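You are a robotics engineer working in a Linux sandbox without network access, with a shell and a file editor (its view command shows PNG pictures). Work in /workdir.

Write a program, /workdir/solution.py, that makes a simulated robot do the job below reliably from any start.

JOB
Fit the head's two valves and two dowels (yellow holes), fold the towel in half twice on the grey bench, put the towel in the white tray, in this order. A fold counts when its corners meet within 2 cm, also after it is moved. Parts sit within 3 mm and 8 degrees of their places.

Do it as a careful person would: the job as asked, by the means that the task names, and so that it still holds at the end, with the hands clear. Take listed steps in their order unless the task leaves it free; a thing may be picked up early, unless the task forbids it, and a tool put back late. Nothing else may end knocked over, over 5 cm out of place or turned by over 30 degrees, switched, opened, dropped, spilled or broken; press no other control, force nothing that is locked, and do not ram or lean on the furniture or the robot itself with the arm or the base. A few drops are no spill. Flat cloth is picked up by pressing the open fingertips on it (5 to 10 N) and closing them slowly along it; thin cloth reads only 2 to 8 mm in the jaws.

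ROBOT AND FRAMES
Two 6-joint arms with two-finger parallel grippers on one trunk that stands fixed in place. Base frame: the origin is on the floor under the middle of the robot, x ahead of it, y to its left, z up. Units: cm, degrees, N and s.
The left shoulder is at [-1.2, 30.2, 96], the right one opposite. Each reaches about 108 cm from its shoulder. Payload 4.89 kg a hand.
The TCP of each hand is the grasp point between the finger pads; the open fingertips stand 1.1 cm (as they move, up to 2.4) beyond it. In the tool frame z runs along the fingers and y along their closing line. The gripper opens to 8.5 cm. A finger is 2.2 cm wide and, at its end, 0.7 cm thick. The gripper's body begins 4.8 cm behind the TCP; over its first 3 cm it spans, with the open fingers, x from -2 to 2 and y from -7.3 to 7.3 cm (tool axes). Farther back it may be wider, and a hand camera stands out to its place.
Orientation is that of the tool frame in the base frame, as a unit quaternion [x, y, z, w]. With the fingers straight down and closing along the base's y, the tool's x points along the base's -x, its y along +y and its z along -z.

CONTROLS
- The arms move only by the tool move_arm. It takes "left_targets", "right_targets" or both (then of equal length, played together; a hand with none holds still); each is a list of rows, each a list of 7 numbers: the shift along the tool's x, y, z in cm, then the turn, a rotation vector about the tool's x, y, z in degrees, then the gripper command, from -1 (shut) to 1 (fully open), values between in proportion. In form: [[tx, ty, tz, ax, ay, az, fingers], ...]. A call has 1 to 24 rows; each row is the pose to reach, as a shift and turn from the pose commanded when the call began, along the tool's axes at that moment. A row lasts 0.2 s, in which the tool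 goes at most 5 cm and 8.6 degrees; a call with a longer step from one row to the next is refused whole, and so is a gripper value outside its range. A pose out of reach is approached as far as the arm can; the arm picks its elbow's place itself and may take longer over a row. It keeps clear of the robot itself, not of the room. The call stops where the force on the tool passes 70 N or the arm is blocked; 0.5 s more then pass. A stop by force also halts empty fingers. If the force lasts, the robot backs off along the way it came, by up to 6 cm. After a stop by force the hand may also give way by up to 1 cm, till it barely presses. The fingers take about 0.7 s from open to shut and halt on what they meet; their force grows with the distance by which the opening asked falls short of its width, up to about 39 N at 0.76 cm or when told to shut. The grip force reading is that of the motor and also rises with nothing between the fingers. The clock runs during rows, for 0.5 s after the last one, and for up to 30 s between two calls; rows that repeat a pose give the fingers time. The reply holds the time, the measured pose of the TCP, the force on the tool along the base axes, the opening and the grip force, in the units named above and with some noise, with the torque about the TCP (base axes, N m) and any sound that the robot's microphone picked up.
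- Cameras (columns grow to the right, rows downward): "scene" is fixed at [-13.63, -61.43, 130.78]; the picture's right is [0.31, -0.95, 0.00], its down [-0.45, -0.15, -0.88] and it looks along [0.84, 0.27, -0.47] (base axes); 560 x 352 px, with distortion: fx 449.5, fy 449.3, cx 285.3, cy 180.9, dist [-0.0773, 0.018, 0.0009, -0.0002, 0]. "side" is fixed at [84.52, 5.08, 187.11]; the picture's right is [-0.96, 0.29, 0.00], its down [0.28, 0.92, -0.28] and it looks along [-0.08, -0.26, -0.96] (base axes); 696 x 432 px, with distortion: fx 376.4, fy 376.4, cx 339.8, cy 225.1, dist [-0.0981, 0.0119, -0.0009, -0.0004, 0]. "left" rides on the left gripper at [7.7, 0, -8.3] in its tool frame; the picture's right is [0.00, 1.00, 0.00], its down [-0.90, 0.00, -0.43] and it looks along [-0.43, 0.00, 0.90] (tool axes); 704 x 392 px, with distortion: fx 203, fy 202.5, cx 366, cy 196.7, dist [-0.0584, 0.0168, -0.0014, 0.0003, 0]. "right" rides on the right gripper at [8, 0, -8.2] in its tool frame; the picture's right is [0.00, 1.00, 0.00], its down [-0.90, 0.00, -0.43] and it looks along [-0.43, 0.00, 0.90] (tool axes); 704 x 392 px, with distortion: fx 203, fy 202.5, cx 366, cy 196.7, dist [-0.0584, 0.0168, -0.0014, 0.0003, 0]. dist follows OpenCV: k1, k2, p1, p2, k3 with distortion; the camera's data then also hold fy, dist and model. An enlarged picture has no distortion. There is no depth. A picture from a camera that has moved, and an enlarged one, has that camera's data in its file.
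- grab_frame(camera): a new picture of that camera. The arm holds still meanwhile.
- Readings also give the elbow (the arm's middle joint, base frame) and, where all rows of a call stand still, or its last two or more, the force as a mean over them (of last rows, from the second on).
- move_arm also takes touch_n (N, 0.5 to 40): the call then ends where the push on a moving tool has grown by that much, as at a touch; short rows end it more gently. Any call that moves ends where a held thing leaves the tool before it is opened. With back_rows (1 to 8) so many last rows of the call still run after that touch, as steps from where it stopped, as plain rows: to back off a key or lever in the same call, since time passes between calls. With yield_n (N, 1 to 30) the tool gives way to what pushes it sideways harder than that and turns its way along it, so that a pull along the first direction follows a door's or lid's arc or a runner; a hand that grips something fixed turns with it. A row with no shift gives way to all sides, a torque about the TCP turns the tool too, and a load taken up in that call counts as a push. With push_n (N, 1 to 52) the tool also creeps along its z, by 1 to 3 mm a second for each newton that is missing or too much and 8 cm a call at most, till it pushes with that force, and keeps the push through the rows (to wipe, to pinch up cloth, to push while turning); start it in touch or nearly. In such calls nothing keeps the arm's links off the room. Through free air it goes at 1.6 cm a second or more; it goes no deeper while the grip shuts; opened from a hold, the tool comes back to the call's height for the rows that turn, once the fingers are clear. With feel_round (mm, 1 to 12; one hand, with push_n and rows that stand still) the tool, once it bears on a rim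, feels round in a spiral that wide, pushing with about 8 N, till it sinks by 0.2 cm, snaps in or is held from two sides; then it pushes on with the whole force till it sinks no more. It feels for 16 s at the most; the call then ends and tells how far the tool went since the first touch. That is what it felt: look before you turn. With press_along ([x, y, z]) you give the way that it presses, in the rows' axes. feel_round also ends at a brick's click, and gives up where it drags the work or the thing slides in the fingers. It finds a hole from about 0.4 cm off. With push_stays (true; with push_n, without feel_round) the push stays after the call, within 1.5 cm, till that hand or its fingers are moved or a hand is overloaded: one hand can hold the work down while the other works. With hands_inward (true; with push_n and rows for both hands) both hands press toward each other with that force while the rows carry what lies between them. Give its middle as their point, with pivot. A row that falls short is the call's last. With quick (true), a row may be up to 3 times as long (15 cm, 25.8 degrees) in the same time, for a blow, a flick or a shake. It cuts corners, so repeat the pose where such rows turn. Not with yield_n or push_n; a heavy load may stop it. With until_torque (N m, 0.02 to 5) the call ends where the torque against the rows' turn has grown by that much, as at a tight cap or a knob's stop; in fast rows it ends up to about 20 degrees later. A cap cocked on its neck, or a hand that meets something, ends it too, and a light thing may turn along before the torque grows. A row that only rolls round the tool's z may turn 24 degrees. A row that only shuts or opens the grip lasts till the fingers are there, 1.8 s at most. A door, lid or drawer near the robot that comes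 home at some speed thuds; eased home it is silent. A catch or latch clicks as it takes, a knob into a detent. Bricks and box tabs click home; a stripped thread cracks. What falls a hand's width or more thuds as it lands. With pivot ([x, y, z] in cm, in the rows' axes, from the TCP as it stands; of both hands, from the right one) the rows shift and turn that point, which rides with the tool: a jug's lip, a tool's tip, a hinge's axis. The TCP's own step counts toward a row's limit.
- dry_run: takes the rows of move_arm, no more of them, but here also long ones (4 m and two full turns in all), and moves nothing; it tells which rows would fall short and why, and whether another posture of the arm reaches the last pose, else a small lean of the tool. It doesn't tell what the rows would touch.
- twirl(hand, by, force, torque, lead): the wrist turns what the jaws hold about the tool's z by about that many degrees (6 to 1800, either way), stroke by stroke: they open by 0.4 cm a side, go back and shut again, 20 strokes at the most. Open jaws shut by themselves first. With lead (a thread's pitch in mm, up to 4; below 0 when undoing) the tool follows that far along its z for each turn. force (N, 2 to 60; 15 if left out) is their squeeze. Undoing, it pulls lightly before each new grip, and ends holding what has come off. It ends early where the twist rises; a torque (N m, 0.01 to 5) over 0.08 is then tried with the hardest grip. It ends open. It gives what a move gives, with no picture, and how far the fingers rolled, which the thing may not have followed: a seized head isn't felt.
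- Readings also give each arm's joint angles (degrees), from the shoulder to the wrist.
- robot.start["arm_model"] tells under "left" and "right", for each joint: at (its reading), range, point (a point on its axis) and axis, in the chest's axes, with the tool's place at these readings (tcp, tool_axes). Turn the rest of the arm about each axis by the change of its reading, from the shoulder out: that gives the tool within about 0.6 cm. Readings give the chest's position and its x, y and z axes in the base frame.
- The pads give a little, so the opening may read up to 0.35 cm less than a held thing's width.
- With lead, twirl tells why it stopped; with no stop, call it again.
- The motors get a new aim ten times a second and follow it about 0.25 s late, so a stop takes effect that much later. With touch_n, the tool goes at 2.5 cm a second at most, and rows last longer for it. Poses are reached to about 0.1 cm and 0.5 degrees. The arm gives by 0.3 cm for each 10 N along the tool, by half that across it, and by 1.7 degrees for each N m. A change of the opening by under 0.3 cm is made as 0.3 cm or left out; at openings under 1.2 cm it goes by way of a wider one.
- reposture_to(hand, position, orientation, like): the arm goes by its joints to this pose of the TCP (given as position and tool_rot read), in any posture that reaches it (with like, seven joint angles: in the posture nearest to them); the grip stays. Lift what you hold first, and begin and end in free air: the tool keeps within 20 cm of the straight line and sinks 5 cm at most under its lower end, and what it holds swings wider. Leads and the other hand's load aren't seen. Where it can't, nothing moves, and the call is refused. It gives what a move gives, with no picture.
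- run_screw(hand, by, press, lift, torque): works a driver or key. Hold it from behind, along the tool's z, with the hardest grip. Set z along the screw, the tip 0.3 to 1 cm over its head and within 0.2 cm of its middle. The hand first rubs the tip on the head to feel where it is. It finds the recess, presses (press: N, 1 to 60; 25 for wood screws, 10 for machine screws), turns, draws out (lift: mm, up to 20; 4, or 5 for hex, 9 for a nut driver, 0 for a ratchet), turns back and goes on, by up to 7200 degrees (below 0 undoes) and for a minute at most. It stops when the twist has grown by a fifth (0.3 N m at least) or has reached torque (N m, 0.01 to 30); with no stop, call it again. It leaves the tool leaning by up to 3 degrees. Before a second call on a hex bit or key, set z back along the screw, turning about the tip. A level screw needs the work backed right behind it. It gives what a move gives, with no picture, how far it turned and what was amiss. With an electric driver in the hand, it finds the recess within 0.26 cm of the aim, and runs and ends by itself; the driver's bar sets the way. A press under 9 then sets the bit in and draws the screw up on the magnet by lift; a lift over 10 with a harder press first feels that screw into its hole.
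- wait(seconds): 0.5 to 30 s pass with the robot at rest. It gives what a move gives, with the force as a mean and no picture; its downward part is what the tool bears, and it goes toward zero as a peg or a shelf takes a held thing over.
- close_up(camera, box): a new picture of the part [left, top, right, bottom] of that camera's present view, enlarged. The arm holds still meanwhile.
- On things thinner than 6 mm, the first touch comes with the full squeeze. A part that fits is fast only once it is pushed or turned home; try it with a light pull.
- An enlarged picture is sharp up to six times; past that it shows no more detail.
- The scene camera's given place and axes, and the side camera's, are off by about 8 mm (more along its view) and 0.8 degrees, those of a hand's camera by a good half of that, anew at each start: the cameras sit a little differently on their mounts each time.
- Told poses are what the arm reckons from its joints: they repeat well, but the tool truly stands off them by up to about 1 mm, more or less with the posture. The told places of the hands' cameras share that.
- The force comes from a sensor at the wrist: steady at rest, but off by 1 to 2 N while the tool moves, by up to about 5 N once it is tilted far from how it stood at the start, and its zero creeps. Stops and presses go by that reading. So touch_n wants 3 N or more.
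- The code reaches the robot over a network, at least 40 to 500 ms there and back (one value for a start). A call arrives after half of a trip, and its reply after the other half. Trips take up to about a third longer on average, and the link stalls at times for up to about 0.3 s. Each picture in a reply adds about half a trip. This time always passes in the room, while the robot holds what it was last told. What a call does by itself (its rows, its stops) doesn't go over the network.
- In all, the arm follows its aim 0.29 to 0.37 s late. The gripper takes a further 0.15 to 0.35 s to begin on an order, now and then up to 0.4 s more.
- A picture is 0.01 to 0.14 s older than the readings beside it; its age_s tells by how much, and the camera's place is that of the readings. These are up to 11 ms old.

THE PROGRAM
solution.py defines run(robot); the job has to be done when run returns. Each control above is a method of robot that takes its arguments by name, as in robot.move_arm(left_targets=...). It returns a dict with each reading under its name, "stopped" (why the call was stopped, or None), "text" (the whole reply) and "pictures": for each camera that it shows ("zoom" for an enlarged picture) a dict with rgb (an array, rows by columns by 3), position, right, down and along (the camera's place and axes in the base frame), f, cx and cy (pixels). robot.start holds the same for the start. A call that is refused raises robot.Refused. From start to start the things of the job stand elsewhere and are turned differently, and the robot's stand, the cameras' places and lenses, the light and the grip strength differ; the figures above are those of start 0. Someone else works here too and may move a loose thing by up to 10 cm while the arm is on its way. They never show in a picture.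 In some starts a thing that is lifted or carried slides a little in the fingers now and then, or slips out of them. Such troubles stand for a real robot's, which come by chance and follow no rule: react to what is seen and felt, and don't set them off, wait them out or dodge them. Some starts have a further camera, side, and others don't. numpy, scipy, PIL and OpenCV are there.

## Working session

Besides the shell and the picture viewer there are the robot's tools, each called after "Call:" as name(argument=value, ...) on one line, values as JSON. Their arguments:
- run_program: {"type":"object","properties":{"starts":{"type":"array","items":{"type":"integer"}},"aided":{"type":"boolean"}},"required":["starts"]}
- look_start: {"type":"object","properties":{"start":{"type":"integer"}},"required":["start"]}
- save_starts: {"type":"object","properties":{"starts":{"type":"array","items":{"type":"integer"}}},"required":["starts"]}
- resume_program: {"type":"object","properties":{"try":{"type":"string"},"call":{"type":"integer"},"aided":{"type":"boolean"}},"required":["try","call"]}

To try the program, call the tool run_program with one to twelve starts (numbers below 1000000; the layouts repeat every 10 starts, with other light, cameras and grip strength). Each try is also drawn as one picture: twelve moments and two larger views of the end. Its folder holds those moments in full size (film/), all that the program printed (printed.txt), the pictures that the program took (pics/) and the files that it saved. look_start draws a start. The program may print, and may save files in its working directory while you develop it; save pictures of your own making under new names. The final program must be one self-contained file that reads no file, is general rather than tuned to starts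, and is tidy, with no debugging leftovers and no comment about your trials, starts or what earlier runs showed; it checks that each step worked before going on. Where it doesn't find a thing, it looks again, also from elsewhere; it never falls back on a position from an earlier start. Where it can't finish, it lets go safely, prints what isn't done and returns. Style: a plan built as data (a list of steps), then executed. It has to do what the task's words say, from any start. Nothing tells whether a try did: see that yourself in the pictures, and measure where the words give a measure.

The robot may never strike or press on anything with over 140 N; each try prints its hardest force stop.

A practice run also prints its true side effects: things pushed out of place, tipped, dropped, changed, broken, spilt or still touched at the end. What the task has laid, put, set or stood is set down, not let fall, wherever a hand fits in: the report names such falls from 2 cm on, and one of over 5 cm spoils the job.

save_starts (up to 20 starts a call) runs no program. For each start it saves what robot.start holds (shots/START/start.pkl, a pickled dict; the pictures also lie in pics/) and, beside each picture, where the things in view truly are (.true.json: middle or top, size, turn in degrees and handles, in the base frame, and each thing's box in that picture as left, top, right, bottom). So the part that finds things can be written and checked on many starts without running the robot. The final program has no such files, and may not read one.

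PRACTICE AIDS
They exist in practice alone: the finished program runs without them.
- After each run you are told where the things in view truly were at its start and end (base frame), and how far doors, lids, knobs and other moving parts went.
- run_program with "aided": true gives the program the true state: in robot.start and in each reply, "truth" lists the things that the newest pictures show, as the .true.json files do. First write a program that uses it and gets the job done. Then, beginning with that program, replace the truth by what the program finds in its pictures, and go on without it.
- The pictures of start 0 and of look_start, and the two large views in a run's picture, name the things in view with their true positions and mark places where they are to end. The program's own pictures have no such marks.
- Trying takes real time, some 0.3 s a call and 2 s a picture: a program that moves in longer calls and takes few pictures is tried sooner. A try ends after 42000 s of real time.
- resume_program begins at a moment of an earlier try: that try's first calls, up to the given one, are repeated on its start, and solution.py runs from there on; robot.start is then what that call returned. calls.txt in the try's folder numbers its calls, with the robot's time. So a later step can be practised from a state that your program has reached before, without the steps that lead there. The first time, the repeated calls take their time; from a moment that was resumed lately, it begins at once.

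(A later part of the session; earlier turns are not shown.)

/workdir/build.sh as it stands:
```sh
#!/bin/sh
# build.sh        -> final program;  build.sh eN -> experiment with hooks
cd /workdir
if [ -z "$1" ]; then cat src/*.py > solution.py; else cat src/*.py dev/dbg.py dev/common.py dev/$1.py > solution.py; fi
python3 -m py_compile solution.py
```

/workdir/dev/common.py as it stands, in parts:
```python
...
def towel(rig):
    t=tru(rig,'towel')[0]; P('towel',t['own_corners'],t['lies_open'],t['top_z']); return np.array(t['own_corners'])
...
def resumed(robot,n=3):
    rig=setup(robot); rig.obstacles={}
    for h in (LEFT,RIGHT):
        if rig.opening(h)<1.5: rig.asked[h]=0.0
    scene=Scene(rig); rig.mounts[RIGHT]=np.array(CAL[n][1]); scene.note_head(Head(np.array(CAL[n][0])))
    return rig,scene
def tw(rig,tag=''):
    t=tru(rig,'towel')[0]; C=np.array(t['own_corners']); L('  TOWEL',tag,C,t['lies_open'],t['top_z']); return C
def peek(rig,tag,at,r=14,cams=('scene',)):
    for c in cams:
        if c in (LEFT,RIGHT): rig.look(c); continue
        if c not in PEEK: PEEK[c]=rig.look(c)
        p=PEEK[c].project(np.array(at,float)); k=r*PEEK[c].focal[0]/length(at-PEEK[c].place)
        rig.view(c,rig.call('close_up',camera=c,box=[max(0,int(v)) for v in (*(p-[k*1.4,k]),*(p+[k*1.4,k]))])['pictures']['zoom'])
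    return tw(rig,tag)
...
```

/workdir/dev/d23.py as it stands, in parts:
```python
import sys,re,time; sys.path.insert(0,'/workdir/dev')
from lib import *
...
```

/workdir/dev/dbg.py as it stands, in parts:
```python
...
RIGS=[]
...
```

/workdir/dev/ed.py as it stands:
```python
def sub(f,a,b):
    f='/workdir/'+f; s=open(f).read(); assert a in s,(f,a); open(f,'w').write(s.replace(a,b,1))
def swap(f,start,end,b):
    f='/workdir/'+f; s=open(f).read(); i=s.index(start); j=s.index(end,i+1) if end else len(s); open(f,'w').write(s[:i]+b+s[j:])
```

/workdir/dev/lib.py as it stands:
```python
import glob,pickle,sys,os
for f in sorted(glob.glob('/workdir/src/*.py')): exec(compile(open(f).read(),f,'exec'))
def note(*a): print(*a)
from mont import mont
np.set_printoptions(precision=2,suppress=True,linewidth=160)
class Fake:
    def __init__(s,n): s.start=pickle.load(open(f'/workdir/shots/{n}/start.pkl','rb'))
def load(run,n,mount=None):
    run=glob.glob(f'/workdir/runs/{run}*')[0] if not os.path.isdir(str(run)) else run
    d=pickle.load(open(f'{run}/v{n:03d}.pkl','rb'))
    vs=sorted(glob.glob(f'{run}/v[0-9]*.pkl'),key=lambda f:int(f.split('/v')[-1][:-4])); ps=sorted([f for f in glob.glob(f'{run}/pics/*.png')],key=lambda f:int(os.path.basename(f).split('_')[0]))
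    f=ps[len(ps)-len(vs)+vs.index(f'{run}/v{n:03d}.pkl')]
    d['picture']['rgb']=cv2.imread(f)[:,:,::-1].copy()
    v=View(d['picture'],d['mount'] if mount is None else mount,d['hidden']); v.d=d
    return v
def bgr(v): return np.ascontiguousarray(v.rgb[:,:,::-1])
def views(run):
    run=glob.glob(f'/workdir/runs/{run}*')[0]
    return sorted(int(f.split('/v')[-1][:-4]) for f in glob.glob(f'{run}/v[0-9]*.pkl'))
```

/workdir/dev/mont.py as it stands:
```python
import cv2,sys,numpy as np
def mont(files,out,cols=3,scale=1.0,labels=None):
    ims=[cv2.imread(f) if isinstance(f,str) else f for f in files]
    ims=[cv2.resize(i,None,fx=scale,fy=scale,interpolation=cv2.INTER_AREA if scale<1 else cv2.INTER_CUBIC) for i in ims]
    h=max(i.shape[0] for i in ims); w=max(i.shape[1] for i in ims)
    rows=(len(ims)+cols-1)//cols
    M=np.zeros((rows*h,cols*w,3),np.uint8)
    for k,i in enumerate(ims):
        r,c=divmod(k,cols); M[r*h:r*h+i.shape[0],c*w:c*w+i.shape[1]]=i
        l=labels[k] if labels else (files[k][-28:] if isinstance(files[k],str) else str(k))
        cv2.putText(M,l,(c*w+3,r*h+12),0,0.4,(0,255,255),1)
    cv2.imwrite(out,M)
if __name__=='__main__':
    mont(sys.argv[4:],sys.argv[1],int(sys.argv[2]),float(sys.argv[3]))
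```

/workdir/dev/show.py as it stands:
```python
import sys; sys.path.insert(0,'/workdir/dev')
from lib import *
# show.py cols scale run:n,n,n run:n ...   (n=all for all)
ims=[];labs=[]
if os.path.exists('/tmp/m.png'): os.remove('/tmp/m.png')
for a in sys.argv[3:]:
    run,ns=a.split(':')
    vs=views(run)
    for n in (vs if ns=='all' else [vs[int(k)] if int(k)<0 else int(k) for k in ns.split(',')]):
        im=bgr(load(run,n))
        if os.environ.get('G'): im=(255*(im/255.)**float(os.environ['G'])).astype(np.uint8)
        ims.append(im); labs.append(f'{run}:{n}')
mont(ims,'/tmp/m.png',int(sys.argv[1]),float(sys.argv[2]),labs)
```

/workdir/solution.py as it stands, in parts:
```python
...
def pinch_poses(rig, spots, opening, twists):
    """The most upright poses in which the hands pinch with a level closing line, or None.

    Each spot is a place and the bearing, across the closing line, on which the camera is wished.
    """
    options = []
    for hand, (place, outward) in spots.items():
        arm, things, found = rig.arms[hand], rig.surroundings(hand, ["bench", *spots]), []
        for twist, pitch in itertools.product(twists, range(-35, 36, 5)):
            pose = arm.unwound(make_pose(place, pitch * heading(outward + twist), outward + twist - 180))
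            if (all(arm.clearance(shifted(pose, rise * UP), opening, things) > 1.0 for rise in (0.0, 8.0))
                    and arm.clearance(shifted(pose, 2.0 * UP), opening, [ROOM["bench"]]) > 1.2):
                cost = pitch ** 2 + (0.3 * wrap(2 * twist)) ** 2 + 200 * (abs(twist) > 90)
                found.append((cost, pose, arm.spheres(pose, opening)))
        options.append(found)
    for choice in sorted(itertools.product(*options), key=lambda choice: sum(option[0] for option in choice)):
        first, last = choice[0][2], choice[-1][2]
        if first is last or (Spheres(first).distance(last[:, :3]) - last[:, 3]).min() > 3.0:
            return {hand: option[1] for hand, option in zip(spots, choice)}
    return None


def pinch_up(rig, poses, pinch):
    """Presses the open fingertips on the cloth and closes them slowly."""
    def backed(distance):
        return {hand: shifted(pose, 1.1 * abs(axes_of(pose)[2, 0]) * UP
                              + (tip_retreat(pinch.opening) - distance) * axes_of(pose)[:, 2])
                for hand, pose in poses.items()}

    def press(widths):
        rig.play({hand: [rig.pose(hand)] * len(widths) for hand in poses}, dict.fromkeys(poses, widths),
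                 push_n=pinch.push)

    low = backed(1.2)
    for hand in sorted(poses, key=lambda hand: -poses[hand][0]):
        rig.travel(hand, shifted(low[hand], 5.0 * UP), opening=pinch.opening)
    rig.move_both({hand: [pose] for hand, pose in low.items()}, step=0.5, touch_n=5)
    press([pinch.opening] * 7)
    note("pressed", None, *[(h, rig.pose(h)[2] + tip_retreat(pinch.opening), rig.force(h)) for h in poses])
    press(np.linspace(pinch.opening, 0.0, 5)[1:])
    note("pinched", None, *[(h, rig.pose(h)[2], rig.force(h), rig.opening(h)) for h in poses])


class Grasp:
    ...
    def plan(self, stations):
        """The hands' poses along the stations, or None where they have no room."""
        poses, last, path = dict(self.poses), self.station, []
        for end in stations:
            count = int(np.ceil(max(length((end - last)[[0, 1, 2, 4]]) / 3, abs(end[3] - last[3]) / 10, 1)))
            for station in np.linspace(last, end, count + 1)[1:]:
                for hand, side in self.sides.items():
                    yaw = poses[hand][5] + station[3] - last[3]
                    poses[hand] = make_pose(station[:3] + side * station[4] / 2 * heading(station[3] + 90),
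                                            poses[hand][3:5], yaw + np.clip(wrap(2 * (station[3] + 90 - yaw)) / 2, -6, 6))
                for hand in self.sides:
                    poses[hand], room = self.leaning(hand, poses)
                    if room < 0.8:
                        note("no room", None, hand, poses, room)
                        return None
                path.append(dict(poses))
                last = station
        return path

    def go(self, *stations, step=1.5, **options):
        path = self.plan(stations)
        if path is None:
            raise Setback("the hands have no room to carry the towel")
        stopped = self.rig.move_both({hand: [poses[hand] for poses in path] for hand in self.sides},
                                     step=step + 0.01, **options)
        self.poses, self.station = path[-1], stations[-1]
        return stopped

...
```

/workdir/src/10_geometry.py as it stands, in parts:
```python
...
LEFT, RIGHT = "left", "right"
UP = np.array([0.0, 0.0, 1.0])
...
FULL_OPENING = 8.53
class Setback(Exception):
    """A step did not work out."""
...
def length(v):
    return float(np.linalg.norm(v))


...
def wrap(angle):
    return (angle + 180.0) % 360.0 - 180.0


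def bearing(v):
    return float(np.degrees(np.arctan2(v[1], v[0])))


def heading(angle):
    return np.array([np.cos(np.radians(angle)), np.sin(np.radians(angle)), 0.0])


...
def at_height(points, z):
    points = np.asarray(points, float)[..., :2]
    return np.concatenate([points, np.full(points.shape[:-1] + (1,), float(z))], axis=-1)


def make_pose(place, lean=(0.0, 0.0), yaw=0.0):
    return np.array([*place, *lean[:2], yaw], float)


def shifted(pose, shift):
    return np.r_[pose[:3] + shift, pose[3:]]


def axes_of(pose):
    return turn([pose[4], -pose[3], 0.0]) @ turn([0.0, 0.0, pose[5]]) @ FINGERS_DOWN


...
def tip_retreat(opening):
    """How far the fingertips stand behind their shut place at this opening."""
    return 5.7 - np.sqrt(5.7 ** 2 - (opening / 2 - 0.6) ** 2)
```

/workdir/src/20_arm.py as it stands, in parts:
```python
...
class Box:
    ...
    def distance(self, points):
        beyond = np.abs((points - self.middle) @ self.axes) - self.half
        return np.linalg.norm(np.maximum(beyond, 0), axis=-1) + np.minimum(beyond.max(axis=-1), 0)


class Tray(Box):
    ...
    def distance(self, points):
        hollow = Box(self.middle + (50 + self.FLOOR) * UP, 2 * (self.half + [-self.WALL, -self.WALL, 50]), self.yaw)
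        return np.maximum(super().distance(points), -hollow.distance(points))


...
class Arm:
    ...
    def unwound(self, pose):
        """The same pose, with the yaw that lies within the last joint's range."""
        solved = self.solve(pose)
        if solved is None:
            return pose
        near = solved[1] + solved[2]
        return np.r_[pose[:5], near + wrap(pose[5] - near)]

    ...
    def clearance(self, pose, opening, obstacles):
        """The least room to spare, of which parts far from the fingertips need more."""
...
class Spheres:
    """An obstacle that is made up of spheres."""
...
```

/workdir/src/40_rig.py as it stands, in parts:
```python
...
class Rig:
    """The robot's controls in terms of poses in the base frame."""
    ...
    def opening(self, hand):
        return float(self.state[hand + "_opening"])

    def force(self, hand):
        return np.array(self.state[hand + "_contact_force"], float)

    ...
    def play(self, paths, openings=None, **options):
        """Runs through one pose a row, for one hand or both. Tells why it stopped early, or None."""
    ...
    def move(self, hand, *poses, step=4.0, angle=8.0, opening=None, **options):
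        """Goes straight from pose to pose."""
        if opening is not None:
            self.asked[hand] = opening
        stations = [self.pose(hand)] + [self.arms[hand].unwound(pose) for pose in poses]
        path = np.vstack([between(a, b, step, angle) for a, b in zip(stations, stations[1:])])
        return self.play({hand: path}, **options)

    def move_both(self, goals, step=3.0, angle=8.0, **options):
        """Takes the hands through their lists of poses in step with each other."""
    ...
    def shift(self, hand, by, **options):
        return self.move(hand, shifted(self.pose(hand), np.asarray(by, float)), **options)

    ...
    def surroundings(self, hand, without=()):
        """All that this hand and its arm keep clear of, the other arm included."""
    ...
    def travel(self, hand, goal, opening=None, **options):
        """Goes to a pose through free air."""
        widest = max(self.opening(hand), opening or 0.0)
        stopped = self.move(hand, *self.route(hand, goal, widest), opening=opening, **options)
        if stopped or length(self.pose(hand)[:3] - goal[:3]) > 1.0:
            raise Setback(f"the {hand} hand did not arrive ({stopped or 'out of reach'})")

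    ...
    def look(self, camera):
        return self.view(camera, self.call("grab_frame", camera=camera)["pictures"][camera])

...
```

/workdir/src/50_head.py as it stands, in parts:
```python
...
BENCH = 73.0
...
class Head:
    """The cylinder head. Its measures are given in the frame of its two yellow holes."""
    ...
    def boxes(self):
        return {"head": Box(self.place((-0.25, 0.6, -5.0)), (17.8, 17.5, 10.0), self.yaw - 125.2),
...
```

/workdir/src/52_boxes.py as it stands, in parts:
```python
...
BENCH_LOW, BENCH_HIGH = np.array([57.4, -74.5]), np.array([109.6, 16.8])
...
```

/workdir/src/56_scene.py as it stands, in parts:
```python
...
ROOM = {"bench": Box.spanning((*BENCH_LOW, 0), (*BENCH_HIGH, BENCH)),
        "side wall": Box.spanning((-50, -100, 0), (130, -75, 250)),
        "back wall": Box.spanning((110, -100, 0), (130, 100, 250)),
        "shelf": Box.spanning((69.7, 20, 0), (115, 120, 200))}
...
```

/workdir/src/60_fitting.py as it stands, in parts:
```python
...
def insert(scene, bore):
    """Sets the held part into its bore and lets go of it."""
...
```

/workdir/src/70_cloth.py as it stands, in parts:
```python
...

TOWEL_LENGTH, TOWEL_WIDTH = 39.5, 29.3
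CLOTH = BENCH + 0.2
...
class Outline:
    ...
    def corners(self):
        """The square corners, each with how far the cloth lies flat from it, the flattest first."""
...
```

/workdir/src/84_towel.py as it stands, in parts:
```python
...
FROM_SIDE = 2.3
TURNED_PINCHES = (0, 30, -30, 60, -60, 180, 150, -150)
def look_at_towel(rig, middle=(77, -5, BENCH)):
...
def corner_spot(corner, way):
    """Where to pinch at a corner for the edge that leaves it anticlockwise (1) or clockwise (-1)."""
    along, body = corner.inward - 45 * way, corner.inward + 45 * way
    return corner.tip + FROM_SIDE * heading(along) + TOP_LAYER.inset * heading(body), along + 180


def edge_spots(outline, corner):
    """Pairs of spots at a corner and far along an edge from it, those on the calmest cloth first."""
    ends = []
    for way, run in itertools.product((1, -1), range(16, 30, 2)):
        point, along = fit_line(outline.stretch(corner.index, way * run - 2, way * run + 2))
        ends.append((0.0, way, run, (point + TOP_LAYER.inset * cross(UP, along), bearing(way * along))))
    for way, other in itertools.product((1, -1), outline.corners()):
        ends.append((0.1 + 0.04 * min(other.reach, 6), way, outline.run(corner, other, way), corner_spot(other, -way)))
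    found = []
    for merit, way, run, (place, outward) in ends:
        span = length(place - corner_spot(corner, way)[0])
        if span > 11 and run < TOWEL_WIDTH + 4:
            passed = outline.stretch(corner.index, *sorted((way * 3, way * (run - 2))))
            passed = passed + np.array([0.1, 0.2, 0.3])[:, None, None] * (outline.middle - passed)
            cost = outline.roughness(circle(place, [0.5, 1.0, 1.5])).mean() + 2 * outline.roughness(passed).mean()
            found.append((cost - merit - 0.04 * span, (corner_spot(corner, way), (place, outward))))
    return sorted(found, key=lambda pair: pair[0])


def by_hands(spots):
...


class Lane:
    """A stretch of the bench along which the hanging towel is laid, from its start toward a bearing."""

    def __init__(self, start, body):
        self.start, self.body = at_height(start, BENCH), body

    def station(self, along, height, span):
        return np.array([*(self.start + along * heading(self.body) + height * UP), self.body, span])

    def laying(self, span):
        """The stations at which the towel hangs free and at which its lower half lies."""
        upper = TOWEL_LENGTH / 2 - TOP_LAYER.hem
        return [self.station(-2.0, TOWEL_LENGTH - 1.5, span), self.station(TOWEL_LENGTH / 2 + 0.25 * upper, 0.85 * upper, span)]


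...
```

View /tmp/m.png

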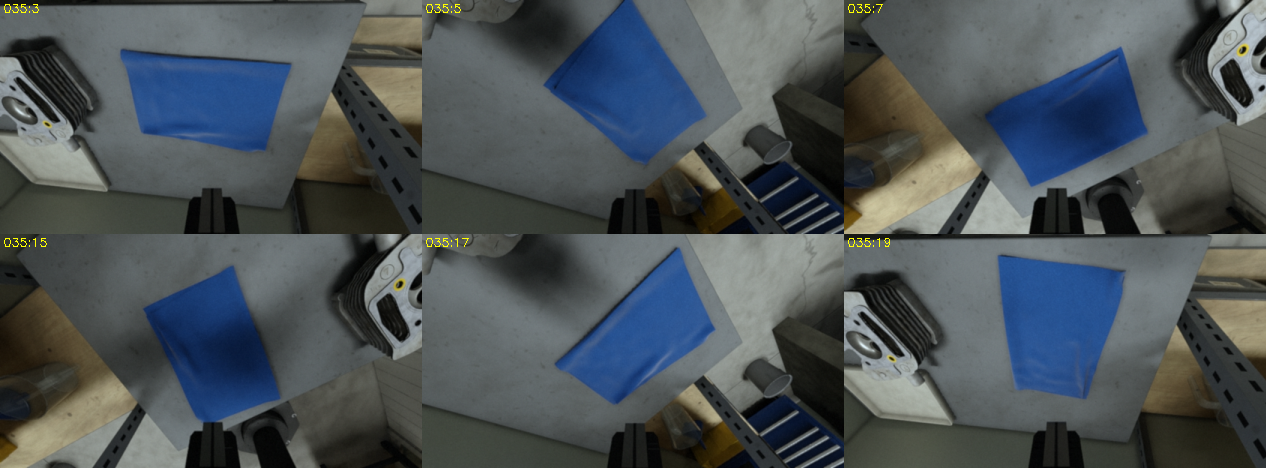

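```bash
cd /workdir
cat > src/80_folding.py <<'E'

# ---------------------------------------------------------------- handling cloth

FRONT = BENCH_LOW[0]
SIDES = {RIGHT: -1, LEFT: 1}
PINCH_OPENING, PINCH_INSET, PINCH_HEM = 4.0, 2.8, 4.7
OVERHANG, EDGE_GAP, EDGE_LEAN = 3.2, 0.7, 55
WRIST_STEPS = np.array([*itertools.product((0, -5, 5, -12, 12), (0, -5, 5, -12, 12), (0,)),
                        *itertools.product((0, -8, 8), (0,), (-12, 12))], float)


def pinch_poses(rig, spots, opening, twists):
    """The most upright poses in which the hands pinch with a level closing line, or None.

    Each spot is a place and the bearing, across the closing line, on which the camera is wished.
    """
    options = []
    for hand, (place, outward) in spots.items():
        arm, things, found = rig.arms[hand], rig.surroundings(hand, ["bench", *spots]), []
        for twist, pitch in itertools.product(twists, range(-35, 36, 5)):
            pose = arm.unwound(make_pose(place, pitch * heading(outward + twist), outward + twist - 180))
            if (all(arm.clearance(shifted(pose, rise * UP), opening, things) > 1.0 for rise in (0.0, 8.0))
                    and arm.clearance(shifted(pose, 2.0 * UP), opening, [ROOM["bench"]]) > 1.2):
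                cost = pitch ** 2 + (0.3 * wrap(2 * twist)) ** 2 + 200 * (abs(twist) > 90)
                found.append((cost, pose, arm.spheres(pose, opening)))
        options.append(found)
    for choice in sorted(itertools.product(*options), key=lambda choice: sum(option[0] for option in choice)):
        first, last = choice[0][2], choice[-1][2]
        if first is last or (Spheres(first).distance(last[:, :3]) - last[:, 3]).min() > 3.0:
            return {hand: option[1] for hand, option in zip(spots, choice)}
    return None


def press_on(rig, poses, opening):
    """Sets the open fingertips on the cloth at these poses."""
    low = {hand: shifted(pose, 1.1 * abs(axes_of(pose)[2, 0]) * UP + (tip_retreat(opening) - 1.2) * axes_of(pose)[:, 2])
           for hand, pose in poses.items()}
    for hand in sorted(poses, key=lambda hand: -poses[hand][0]):
        rig.travel(hand, shifted(low[hand], 5.0 * UP), opening=opening)
    rig.move_both({hand: [pose] for hand, pose in low.items()}, step=0.5, touch_n=5)
    rig.play({hand: [rig.pose(hand)] * 7 for hand in poses}, push_n=7)


def pinch_up(rig, poses):
    """Presses the open fingertips on the cloth and closes them slowly."""
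    press_on(rig, poses, PINCH_OPENING)
    note("pressed", None, *[(h, rig.pose(h)[2] + tip_retreat(PINCH_OPENING), rig.force(h)) for h in poses])
    widths = np.linspace(PINCH_OPENING, 0.0, 5)[1:]
    rig.play({hand: [rig.pose(hand)] * len(widths) for hand in poses}, dict.fromkeys(poses, widths), push_n=7)
    note("pinched", None, *[(h, rig.pose(h)[2], rig.force(h), rig.opening(h)) for h in poses])


def slide(rig, place, goals, by):
    """Slides the towel under the right hand's fingertips from a place to the goals, turning it on the first leg."""
    def poses(yaw):
        return [make_pose(at_height(spot, CLOTH - tip_retreat(FULL_OPENING)), yaw=yaw + by * (spot is not place))
                for spot in (place, *goals)]

    for yaw in sorted(range(-150, 151, 15), key=lambda yaw: abs(wrap(2 * (yaw + by - 90))) + 0.2 * abs(yaw + by / 2)):
        if all(rig.arms[RIGHT].clearance(pose, FULL_OPENING, rig.surroundings(RIGHT, ["bench"])) > 1.0
               for pose in poses(yaw)):
            break
    else:
        raise Setback("the right hand has no room to slide the towel")
    press_on(rig, {RIGHT: make_pose(at_height(place, CLOTH), yaw=yaw)}, FULL_OPENING)
    for pose in poses(yaw)[1:]:
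        rig.move(RIGHT, np.r_[pose[:2], rig.pose(RIGHT)[2], pose[3:]], step=1.0, angle=6, push_n=8)
    rig.shift(RIGHT, 4 * UP)


def edge_pose(hand, place, opening, toe=12):
    """The pose for a grip on an edge from the front, with the lower fingertip at the place."""
    pose = make_pose(place, EDGE_LEAN * heading(-SIDES[hand] * toe), -SIDES[hand] * (toe + 90))
    _, across, along = axes_of(pose).T
    return shifted(pose, tip_retreat(opening) * along + opening / 2 * np.sign(across[2]) * across)


def take_overhang(rig, sides, toe=12):
    """Scoops up the cloth that hangs over the bench's front edge, each hand at its y, and shuts the jaws on it."""
    def poses(gap, z, opening):
        return {hand: edge_pose(hand, (FRONT - gap, y, z), opening, toe) for hand, y in sides.items()}

    for hand, pose in poses(8.0, BENCH - 3, 7.0).items():
        rig.travel(hand, pose, opening=7.0)
    way = [poses(EDGE_GAP, BENCH - 3, 7.0), poses(EDGE_GAP, BENCH, 7.0)]
    rig.move_both({hand: [pose[hand] for pose in way] for hand in sides}, step=1.0)
    widths = [*np.linspace(7.0, 0.0, 8)[1:], 0.0, 0.0, 0.0]
    rig.play({hand: [poses(EDGE_GAP, BENCH, width)[hand] for width in widths] for hand in sides},
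             dict.fromkeys(sides, widths))
    note("taken", None, *[(h, rig.force(h), rig.opening(h)) for h in sides])


class Grasp:
    """Both hands on an edge of the towel.

    A station is [x, y, z, ahead, span]: the place between the fingertips, the bearing that has the
    left hand on its left and the right hand on its right, and how far the hands are apart.
    """

    def __init__(self, rig, poses=None):
        self.rig, self.poses = rig, poses or {hand: rig.pose(hand) for hand in SIDES}
        left, right = self.poses[LEFT][:3], self.poses[RIGHT][:3]
        self.station = np.array([*(left + right) / 2, wrap(bearing(left - right) - 90), length((left - right)[:2])])

    def leaning(self, hand, poses, lean):
        """The hand's pose, changed a little if it then leans more nearly as wished or has more room."""
        rig = self.rig
        things = rig.surroundings(hand, ["bench", *poses])
        for other in poses.keys() - {hand}:
            spheres = rig.arms[other].spheres(poses[other], 2.0)
            things += [] if spheres is None else [Spheres(spheres)]
        choices = poses[hand] + np.pad(WRIST_STEPS, ((0, 0), (3, 0)))
        rooms = np.array([rig.arms[hand].clearance(pose, 2.0, things) for pose in choices])
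        best = np.argmin(3 * np.exp(-rooms / 2) + 0.008 * np.hypot(choices[:, 3] - lean, choices[:, 4])
                         + 0.02 * np.abs(WRIST_STEPS[:, 2]))
        return choices[best], rooms[best]

    def plan(self, stations, lean=0.0):
        """The hands' poses along the stations, or None where they have no room."""
        poses, last, path = dict(self.poses), self.station, []
        for end in stations:
            count = int(np.ceil(max(length((end - last)[[0, 1, 2, 4]]) / 3, abs(end[3] - last[3]) / 10, 1)))
            for station in np.linspace(last, end, count + 1)[1:]:
                for hand, side in SIDES.items():
                    yaw = poses[hand][5] + station[3] - last[3]
                    yaw += np.clip(wrap(2 * (station[3] + 90 - yaw)) / 2, -6, 6)
                    place = station[:3] + side * station[4] / 2 * heading(station[3] + 90)
                    poses[hand] = make_pose(place, poses[hand][3:5], yaw)
                for hand in SIDES:
                    poses[hand], room = self.leaning(hand, poses, lean)
                    if room < 0.8:
                        note("no room", None, hand, poses, room)
                        return None
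                path.append(dict(poses))
                last = station
        return path

    def go(self, *stations, lean=0.0, step=1.5, **options):
        path = self.plan(stations, lean)
        if path is None:
            raise Setback("the hands have no room to carry the towel")
        self.rig.move_both({hand: [poses[hand] for poses in path] for hand in SIDES}, step=step + 0.01, **options)
        self.__init__(self.rig)
        note("at", None, self.station, *[(h, self.poses[h][3:].round(), self.rig.opening(h)) for h in SIDES])

    def open(self, opening):
        self.rig.play({hand: [self.rig.pose(hand)] for hand in SIDES}, dict.fromkeys(SIDES, [opening]))

E
cd dev && python3 - <<'E'
from ed import *
sub('src/84_towel.py','TOP_LAYER.inset * heading(body)','PINCH_INSET * heading(body)')
sub('src/84_towel.py','TOP_LAYER.inset * cross','PINCH_INSET * cross')
swap('src/84_towel.py','class Lane',None,'''def lane_middle(rig):
    """The y along which the towel is laid out, beside the head."""
    return max(-9.0, *(rig.obstacles[name].corners()[:, 1].max() + TOWEL_WIDTH / 2 + 3 for name in ("head", "pipe")))


def dragged(hanging, height):
    """How far the hands are ahead of the lower edge when they drag this length of cloth at a height."""
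    lying = hanging - height
    for _ in range(20):
        tension = 0.7 * lying
        lying = (lying + hanging - np.sqrt(height ** 2 + 2 * height * tension)) / 2
    return lying + tension * np.arcsinh((hanging - lying) / tension)


def laying(y, span, hanging, lying):
    """Stations that hang the towel before the bench, drag its lower edge up on it and lay this much of it down."""
    high = hanging - 0.6 * lying
    way = [(FRONT - 4, hanging + 2), (FRONT - 4, hanging - 5), (FRONT + 6, hanging - 7),
           (FRONT + 3 + dragged(hanging, high), high), (FRONT + 4 + lying, hanging - lying - 2)]
    return [np.array([x, y, BENCH + height, 0.0, span]) for x, height in way]


def spread(rig, outline):
    choices = [(cost - 0.2 * min(corner.reach, 8), spots)
               for corner in outline.corners()[:4] for cost, spots in edge_spots(outline, corner)]
    y, hanging = lane_middle(rig), TOWEL_LENGTH - PINCH_HEM
    for cost, spots in sorted(choices, key=lambda choice: choice[0])[:12]:
        poses = pinch_poses(rig, by_hands(spots), PINCH_OPENING, TURNED_PINCHES)
        note("spots", None, cost, spots, poses)
        if poses:
            grasp = Grasp(rig, poses)
            rising = [grasp.station + [0, 0, 10, 0, 0], np.array([FRONT + 8, y, BENCH + hanging + 4, 0, grasp.station[4]])]
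            if grasp.plan(rising):
                break
    else:
        raise Setback("the hands cannot get at the towel's edge")
    pinch_up(rig, poses)
    grasp.go(*rising, step=2)
    grasp.go(np.r_[rising[1][:4], 26], step=0.2, touch_n=3)
    way = laying(y, grasp.station[4] - 0.5, hanging, 21)
    grasp.go(*way, way[-1] - [0, 0, 8, 0, 0])
    grasp.open(4.0)
    grasp.go(grasp.station + [0, 0, 8, 0, 0])


def bring_to_front(rig, left, right, depth):
    """Slides the towel till the edge between these corners hangs over the bench's front edge."""
    inward = bearing(right - left) + 90
    goals = [np.array([FRONT - OVERHANG + depth, lane_middle(rig)])]
    if abs(wrap(inward)) > 25:
        goals.insert(0, np.array([FRONT + 17, lane_middle(rig) + 2]))
    slide(rig, (left + right) / 2 + depth * heading(inward), goals, -wrap(inward))


def fold(rig, width, whole):
    y, span, held = lane_middle(rig), width - 2 * FROM_SIDE, OVERHANG - EDGE_GAP
    take_overhang(rig, {hand: y + side * span / 2 for hand, side in SIDES.items()})
    HOOK("taken")
    grasp = Grasp(rig)
    way = laying(y, span, whole - held, whole / 2)
    grasp.go(grasp.station + [3, 0, 10, 0, 0], way[0] + [6, 0, 0, 0, 0], *way[:2], lean=25)
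    HOOK("hang")
    grasp.go(*way[2:], lean=25)
    HOOK("laid")
    def over(x, z, back=0.0):
        return {hand: [edge_pose(hand, (x, y + side * span / 2, z), 0.0)] for hand, side in SIDES.items()}
    rig.move_both(over(FRONT + 3 + held + 5, BENCH + 7), step=1.0)
    x = HOOK("look")
    rig.move_both(over(x + held, BENCH + 1.3), step=0.6)
    HOOK("down")
    widths = [1.0, 2.0, 2.0, 2.0, 2.0]
    rig.play({hand: [edge_pose(hand, (x + held, y + side * span / 2, BENCH + 1.3), o) for o in widths]
              for hand, side in SIDES.items()}, dict.fromkeys(SIDES, widths))
    rig.move_both({hand: [shifted(rig.pose(hand), [-5, 0, 0]), shifted(rig.pose(hand), [-7, 0, 5])] for hand in SIDES}, step=1.0)
''')
E
cat > e28.py <<'E'
def run(robot):
    rig,scene=resumed(robot,0)
    spread(rig,look_at_towel(rig)); note('spread')
    o=look_at_towel(rig); tw(rig); note('corners',None,[(c.tip[:2].round(1).tolist(),round(c.inward),float(c.reach)) for c in o.corners()])
E
cd .. && ./build.sh e28
```

```text
(no output)
```

Call:
resume_program(try="030_start0", call=15, aided=true)

```text
start 0: the program ran to its end; ended at 91 s after 29 calls; force stops 0; side effects: none; picture: runs/036_start0/film.png
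truly, at the start (base frame, cm): scraped cylinder head middle [69.5, -38.2, 78.0], turned -144.0 degrees; big lapped valve middle [66.7, -69.8, 73.8], turned 112.0 degrees; small lapped valve middle [75.7, -69.7, 73.7], turned 166.0 degrees; dowel sleeve middle [63.4, -57.9, 77.6], turned -94.0 degrees; dowel sleeve middle [63.1, -61.3, 77.6], turned -94.0 degrees; towel middle [84.3, -5.0, 74.8], its own corners [[82.3, -8.0, 73.1], [85.6, -15.5, 75.6], [96.4, -8.4, 73.1], [78.0, 8.6, 73.1]], 30% lying open; grey bench top [83.4, -28.8, 73.0], turned -90.0 degrees; white tray top [96.5, -58.4, 73.4], turned -89.0 degrees; valve block middle [68.0, -59.9, 75.2], turned -94.0 degrees
truly, at the end (base frame, cm): scraped cylinder head middle [69.5, -38.2, 78.0], turned -144.0 degrees; big lapped valve middle [66.7, -69.8, 73.8], turned 112.0 degrees; small lapped valve middle [75.7, -69.7, 73.7], turned 166.0 degrees; dowel sleeve middle [63.4, -57.9, 77.6], turned -94.0 degrees; dowel sleeve middle [63.1, -61.3, 77.6], turned -94.0 degrees; towel middle [76.1, -8.2, 73.5], its own corners [[57.8, 4.1, 73.1], [62.2, -25.1, 73.1], [82.5, -21.1, 73.9], [85.6, 6.9, 73.1]], 63% lying open; grey bench top [83.4, -28.8, 73.0], turned -90.0 degrees; white tray top [96.5, -58.4, 73.4], turned -89.0 degrees
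```

```bash
cd /workdir && cat runs/036*/log.txt | cut -c1-260; python3 dev/show.py 3 0.6 036:all
```

```text
7 30s spots -2.06 [[[79.84, 5.69, 73.2], 171.17], [[93.85, -6.36, 73.2], 287.74]] {'right': [93.85, -6.36, 73.2, 4.25, 19.54, 77.74], 'left': [79.84, 5.69, 73.2, 29.64, -4.61, -8.83]}
11 42s pressed ['right', 73.67, [0.1, 0.5, 1.0]] ['left', 73.76, [-2.9, 2.0, 5.9]]
12 50s pinched ['right', 73.52, [-1.3, -0.2, 7.3], 0.19] ['left', 73.7, [-1.2, 1.4, 6.8], 0.25]
14 58s at [65.45, -6.64, 111.82, -0.33, 18.41] ['right', [-1.0, 12.0, 90.0], 0.19] ['left', [14.0, 0.0, -90.0], 0.25]
15 62s at [65.36, -6.5, 111.81, 0.18, 24.18] ['right', [-1.0, 1.0, 90.0], 0.19] ['left', [14.0, 7.0, -90.0], 0.25]
18 76s at [82.33, -6.58, 76.82, -0.14, 23.64] ['right', [-11.0, 1.0, 90.0], 0.19] ['left', [41.0, 37.0, -90.0], 0.25]
20 79s at [82.33, -6.59, 84.78, -0.17, 23.7] ['right', [-11.0, 6.0, 90.0], 4.0] ['left', [41.0, 37.0, -90.0], 3.97]
20 79s spread
  TOWEL  [[57.8, 4.1, 73.1], [62.2, -25.1, 73.1], [82.5, -21.1, 73.9], [85.6, 6.9, 73.1]] 0.63 75.9
27 91s corners [[[86.4, -21.8], 143, 28.25], [[62.4, -25.0], 55, 27.5], [[57.7, 4.1], -39, 22.75]]
```

View /tmp/m.png

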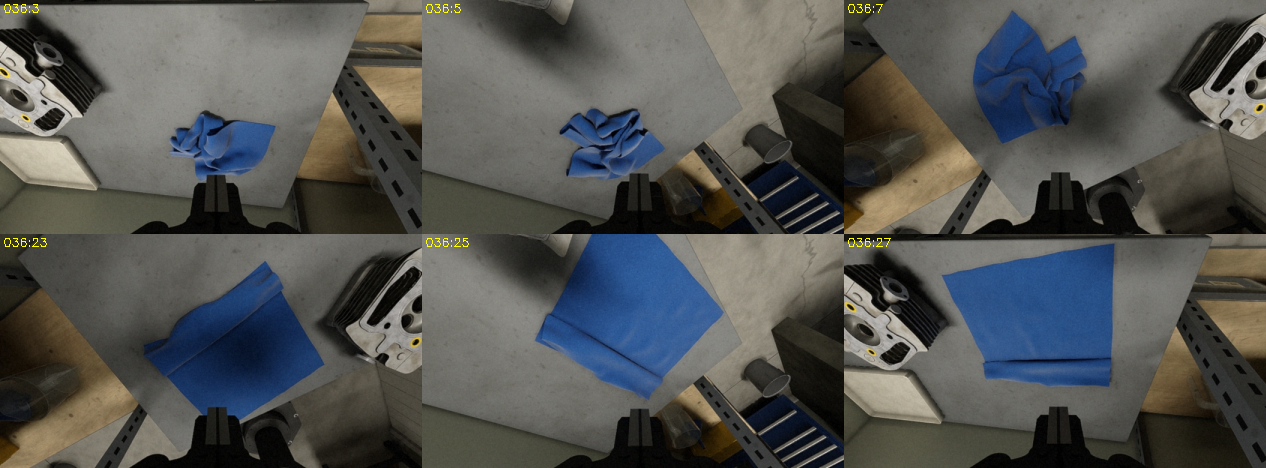

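```bash
cd /workdir && tail -1 runs/036*/calls.txt && cat >> dev/common.py <<'E'
def HOOK(tag):
    rig=RIGS[-1]
    if tag in ('taken','look','down'): rig.look(LEFT); rig.look(RIGHT); C=tw(rig,tag)
    else: C=peek(rig,tag,(62,-6,85),22)
    return C[np.argsort(C[:,2])[:2],0].mean()
def corners(rig,o):
    tw(rig); cs=o.corners(); note('corners',None,[(c.tip[:2].round(1).tolist(),round(c.inward),float(c.reach)) for c in cs]); return cs
E
cat > dev/e29.py <<'E'
def run(robot):
    rig,scene=resumed(robot,0)
    bring_to_front(rig,np.array([57.7,4.1,CLOTH]),np.array([62.4,-25.0,CLOTH]),11)
    fold(rig,TOWEL_WIDTH,TOWEL_LENGTH)
    corners(rig,look_at_towel(rig))
E
./build.sh e29
```

```text
44 91.3 s close_up
```

Call:
resume_program(try="036_start0", call=44, aided=true)

```text
start 0: the program ran to its end; ended at 162 s after 36 calls; force stops 0; side effects: none; picture: runs/037_start0/film.png
truly, at the start (base frame, cm): scraped cylinder head middle [69.5, -38.2, 78.0], turned -144.0 degrees; big lapped valve middle [66.7, -69.8, 73.8], turned 112.0 degrees; small lapped valve middle [75.7, -69.7, 73.7], turned 166.0 degrees; dowel sleeve middle [63.4, -57.9, 77.6], turned -94.0 degrees; dowel sleeve middle [63.1, -61.3, 77.6], turned -94.0 degrees; towel middle [84.3, -5.0, 74.8], its own corners [[82.3, -8.0, 73.1], [85.6, -15.5, 75.6], [96.4, -8.4, 73.1], [78.0, 8.6, 73.1]], 30% lying open; grey bench top [83.4, -28.8, 73.0], turned -90.0 degrees; white tray top [96.5, -58.4, 73.4], turned -89.0 degrees; valve block middle [68.0, -59.9, 75.2], turned -94.0 degrees
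truly, at the end (base frame, cm): scraped cylinder head middle [69.5, -38.2, 78.0], turned -144.0 degrees; big lapped valve middle [66.7, -69.8, 73.8], turned 112.0 degrees; small lapped valve middle [75.7, -69.7, 73.7], turned 166.0 degrees; dowel sleeve middle [63.4, -57.9, 77.6], turned -94.0 degrees; dowel sleeve middle [63.1, -61.3, 77.6], turned -94.0 degrees; towel middle [63.9, -6.4, 72.8], its own corners [[56.4, 7.8, 73.3], [55.7, -21.4, 73.0], [55.2, -20.7, 68.2], [56.2, 8.7, 68.4]], 45% lying open; grey bench top [83.4, -28.8, 73.0], turned -90.0 degrees; white tray top [96.5, -58.4, 73.4], turned -89.0 degrees
```

```bash
cd /workdir && cat runs/037*/log.txt | cut -c1-260; python3 dev/show.py 3 0.6 037:all
```

```text
10 118s taken ['right', [0.3, -0.6, 8.7], 0.19] ['left', [-2.6, 2.6, -2.1], 0.25]
  TOWEL taken [[56.9, 7.7, 73.1], [55.2, -21.0, 74.7], [75.5, -20.3, 73.9], [83.3, 7.4, 73.1]] 0.62 75.9
14 128s at [53.38, -6.58, 105.0, -0.03, 24.7] ['right', [26.0, 0.0, 90.0], 0.15] ['left', [25.0, 1.0, -90.0], 0.25]
  TOWEL hang [[53.2, 7.7, 105.1], [52.3, -20.6, 107.3], [52.8, -21.2, 66.4], [52.1, 8.2, 66.6]] 0.08 107.3
18 136s at [81.11, -6.52, 88.24, -0.16, 24.98] ['right', [16.0, 10.0, 90.0], 0.15] ['left', [50.0, 31.0, -90.0], 0.25]
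  TOWEL laid [[80.5, 7.5, 89.1], [80.4, -21.1, 90.3], [54.9, -20.5, 71.6], [55.3, 8.9, 71.4]] 0.65 90.3
  TOWEL look [[68.1, 7.7, 80.0], [66.3, -20.9, 81.5], [55.2, -20.5, 71.0], [55.3, 8.9, 71.4]] 0.56 81.5
  TOWEL down [[58.0, 7.7, 74.4], [56.1, -21.0, 75.7], [55.3, -20.7, 68.2], [56.4, 8.7, 68.5]] 0.45 75.7
  TOWEL  [[56.4, 7.8, 73.3], [55.7, -21.4, 73.0], [55.2, -20.7, 68.2], [56.2, 8.7, 68.4]] 0.45 74.8
34 162s corners [[[56.1, 8.7], -45, 20.25], [[55.9, -21.5], 44, 20.0], [[74.0, 8.6], -134, 19.75], [[73.5, -21.3], 134, 19.25]]
```

View /tmp/m.png

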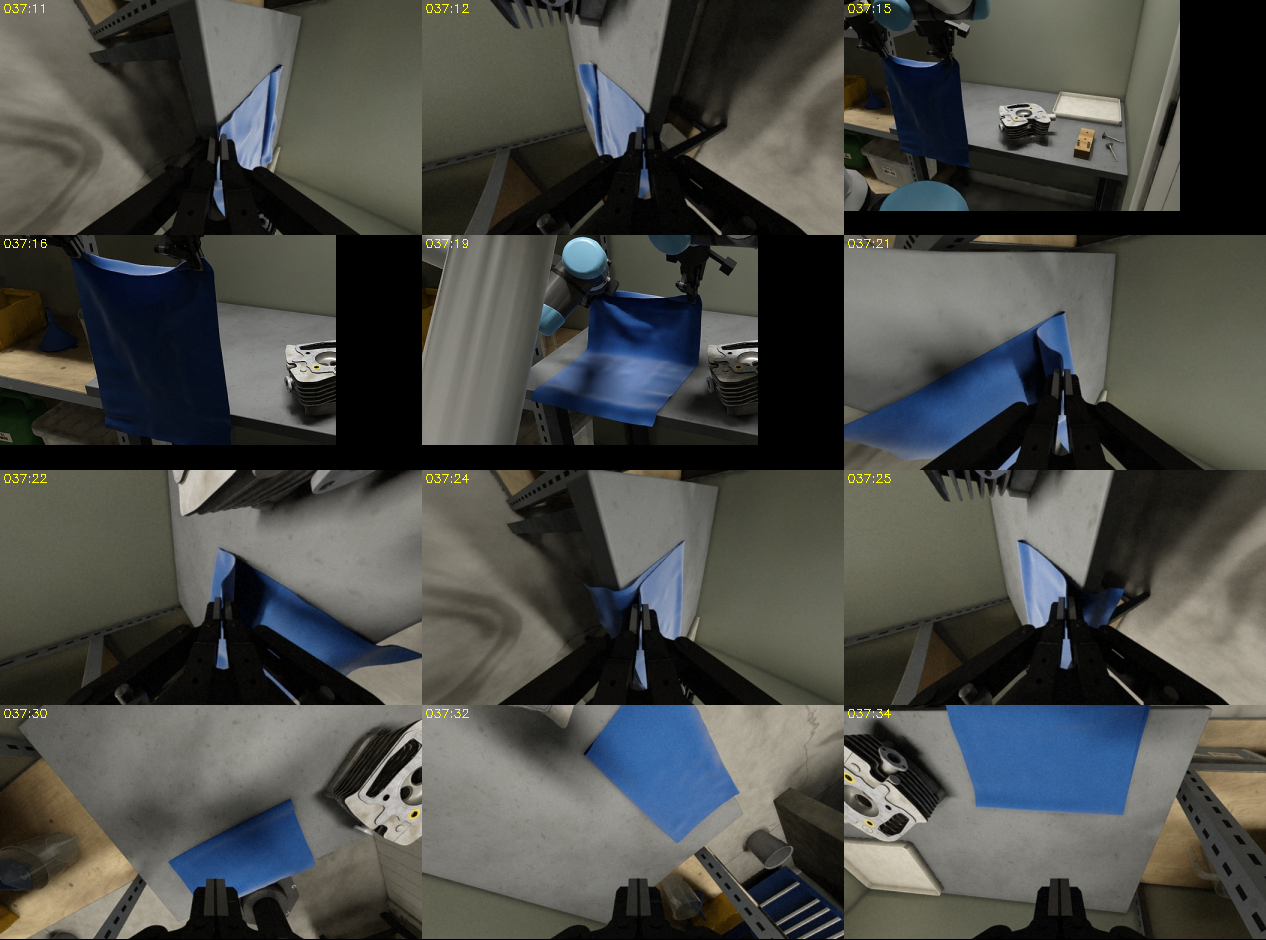

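```bash
cd /workdir && cat > /tmp/h3.py <<'E'
import sys; sys.path.insert(0,'/workdir/dev')
from lib import *
print([t for t in load('037',16).d['truth'] if t['name']=='towel'])
cal=pickle.load(open('/workdir/dev/cal028.pkl','rb'))
rig=Rig(Fake(3)); rig.obstacles.update(ROOM); rig.obstacles.update(Head(cal[4][0]).boxes())
import lib
for w in (24.7,15.5):
  for lean in (65,75,85,90):
    lib.EDGE_LEAN=lean
    for y in (-9,-3):
      for toe in (0,12,22):
        poses={h:rig.arms[h].unwound(edge_pose(h,(56.7,y+s*w/2,72),4,toe)) for h,s in SIDES.items()}
        S=[rig.arms[h].spheres(p,4) for h,p in poses.items()]
        print(w,lean,y,toe,[round(rig.clearance(h,p,4,[LEFT,RIGHT,'bench'])) for h,p in poses.items()],None if any(s is None for s in S) else (Spheres(S[0]).distance(S[1][:,:3])-S[1][:,3]).min().round(1),end=' | ')
    print()
E
python3 /tmp/h3.py
```

```text
[{'name': 'towel', 'centre': [53.1, -6.7, 86.6], 'corners': [[53.3, 7.8, 97.7], [52.0, 8.3, 68.1], [52.8, -21.2, 66.4], [54.3, -21.1, 71.8]], 'top_z': 107.3, 'own_corners': [[53.2, 7.7, 105.1], [52.3, -20.6, 107.3], [52.8, -21.2, 66.4], [52.1, 8.2, 66.6]], 'lies_open': 0.08}]
24.7 65 -9 0 [5, 19] 11.1 | 24.7 65 -9 12 [5, 19] 15.3 | 24.7 65 -9 22 [5, 17] 19.0 | 24.7 65 -3 0 [9, 15] 11.1 | 24.7 65 -3 12 [7, 15] 15.3 | 24.7 65 -3 22 [5, 15] 19.0 | 
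24.7 75 -9 0 [6, 20] 11.1 | 24.7 75 -9 12 [6, 20] 15.7 | 24.7 75 -9 22 [6, 18] 19.7 | 24.7 75 -3 0 [9, 15] 11.1 | 24.7 75 -3 12 [8, 15] 15.7 | 24.7 75 -3 22 [6, 15] 19.7 | 
24.7 85 -9 0 [7, 20] 11.1 | 24.7 85 -9 12 [7, 20] 16.0 | 24.7 85 -9 22 [7, 18] 20.3 | 24.7 85 -3 0 [10, 16] 11.1 | 24.7 85 -3 12 [9, 16] 16.0 | 24.7 85 -3 22 [6, 16] 20.3 | 
24.7 90 -9 0 [7, 20] 11.1 | 24.7 90 -9 12 [7, 20] 16.1 | 24.7 90 -9 22 [7, 18] 20.4 | 24.7 90 -3 0 [10, 16] 11.1 | 24.7 90 -3 12 [9, 16] 16.1 | 24.7 90 -3 22 [7, 15] 20.4 | 
15.5 65 -9 0 [8, 21] 1.9 | 15.5 65 -9 12 [7, 21] 6.1 | 15.5 65 -9 22 [4, 18] 9.8 | 15.5 65 -3 0 [12, 18] 1.9 | 15.5 65 -3 12 [10, 18] 6.1 | 15.5 65 -3 22 [8, 16] 9.8 | 
15.5 75 -9 0 [8, 21] 1.9 | 15.5 75 -9 12 [8, 21] 6.5 | 15.5 75 -9 22 [5, 19] 10.5 | 15.5 75 -3 0 [13, 18] 1.9 | 15.5 75 -3 12 [11, 19] 6.5 | 15.5 75 -3 22 [8, 17] 10.5 | 
15.5 85 -9 0 [9, 22] 1.9 | 15.5 85 -9 12 [8, 22] 6.8 | 15.5 85 -9 22 [6, 20] 11.1 | 15.5 85 -3 0 [13, 19] 1.9 | 15.5 85 -3 12 [11, 19] 6.8 | 15.5 85 -3 22 [9, 18] 11.1 | 
15.5 90 -9 0 [9, 22] 1.9 | 15.5 90 -9 12 [9, 22] 6.9 | 15.5 90 -9 22 [6, 20] 11.2 | 15.5 90 -3 0 [13, 19] 1.9 | 15.5 90 -3 12 [11, 19] 6.9 | 15.5 90 -3 22 [9, 17] 11.2 | 
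```

```bash
cd /workdir/dev && python3 - <<'E'
from ed import *
sub('src/70_cloth.py','39.5, 29.3','41.0, 29.4')
sub('src/80_folding.py','OVERHANG, EDGE_GAP, EDGE_LEAN = 3.2, 0.7, 55','OVERHANG, EDGE_GAP = 2.8, 0.7\nTAKING_LEAN, LAYING_LEAN = 85, 55')
swap('src/80_folding.py','def edge_pose','class Grasp','''def edge_pose(hand, place, opening, lean, toe=12):
    """The pose for a grip on an edge from the front, with the lower fingertip at the place."""
    pose = make_pose(place, lean * heading(-SIDES[hand] * toe), -SIDES[hand] * (toe + 90))
    _, across, along = axes_of(pose).T
    return shifted(pose, tip_retreat(opening) * along + opening / 2 * np.sign(across[2]) * across)


def take_overhang(rig, sides, toe=12):
    """Scoops up the cloth that hangs over the bench's front edge, each hand at its y, and shuts the jaws on it."""
    def poses(gap, z, opening):
        return {hand: edge_pose(hand, (FRONT - gap, y, z), opening, TAKING_LEAN, toe) for hand, y in sides.items()}

    for hand, pose in poses(8.0, BENCH - 3.5, 7.0).items():
        rig.travel(hand, pose, opening=7.0)
    HOOK("before")
    way = [poses(EDGE_GAP, BENCH - 3.5, 7.0), poses(EDGE_GAP, BENCH - 0.1, 7.0)]
    rig.move_both({hand: [pose[hand] for pose in way] for hand in sides}, step=1.0)
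    widths = [*np.linspace(7.0, 0.0, 8)[1:], 0.0, 0.0, 0.0]
    rig.play({hand: [poses(EDGE_GAP, BENCH + 0.1, width)[hand] for width in widths] for hand in sides},
             dict.fromkeys(sides, widths))
    note("taken", None, *[(h, rig.force(h), rig.opening(h)) for h in sides])


''')
sub('src/84_towel.py','tension = 0.7 * lying','tension = 0.7 * lying + 2.5')
sub('src/84_towel.py','hanging - 0.6 * lying','hanging - 0.55 * lying')
sub('src/80_folding.py','4.0, 2.8, 4.7','4.0, 2.8, 5.7')
swap('src/84_towel.py','    def over(',None,'''    def over(x, z):
        return {hand: [edge_pose(hand, (x, y + side * span / 2, z), 0.0, LAYING_LEAN)] for hand, side in SIDES.items()}
    rig.move_both(over(FRONT + 3 + held + 1.5, BENCH + 7), step=1.0)
    x = HOOK("look")
    rig.move_both(over(x + held, BENCH + 1.3), step=0.6)
    HOOK("down")
    widths = [1.0, 2.0, 2.0, 2.0, 2.0]
    rig.play({hand: [edge_pose(hand, (x + held, y + side * span / 2, BENCH + 1.3), o, LAYING_LEAN) for o in widths]
              for hand, side in SIDES.items()}, dict.fromkeys(SIDES, widths))
    rig.move_both({hand: [shifted(rig.pose(hand), [-5, 0, 0]), shifted(rig.pose(hand), [-7, 0, 5])] for hand in SIDES}, step=1.0)
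''')
sub('dev/common.py',"    if tag in ('taken','look','down'): rig.look(LEFT); rig.look(RIGHT); C=tw(rig,tag)\n    else: C=peek(rig,tag,(62,-6,85),22)","    if tag in ('before','look','down'): rig.look(LEFT); rig.look(RIGHT); C=tw(rig,tag)\n    else: rig.look('scene'); C=tw(rig,tag)")
E
cd .. && ./build.sh e29
```

```text
(no output)
```

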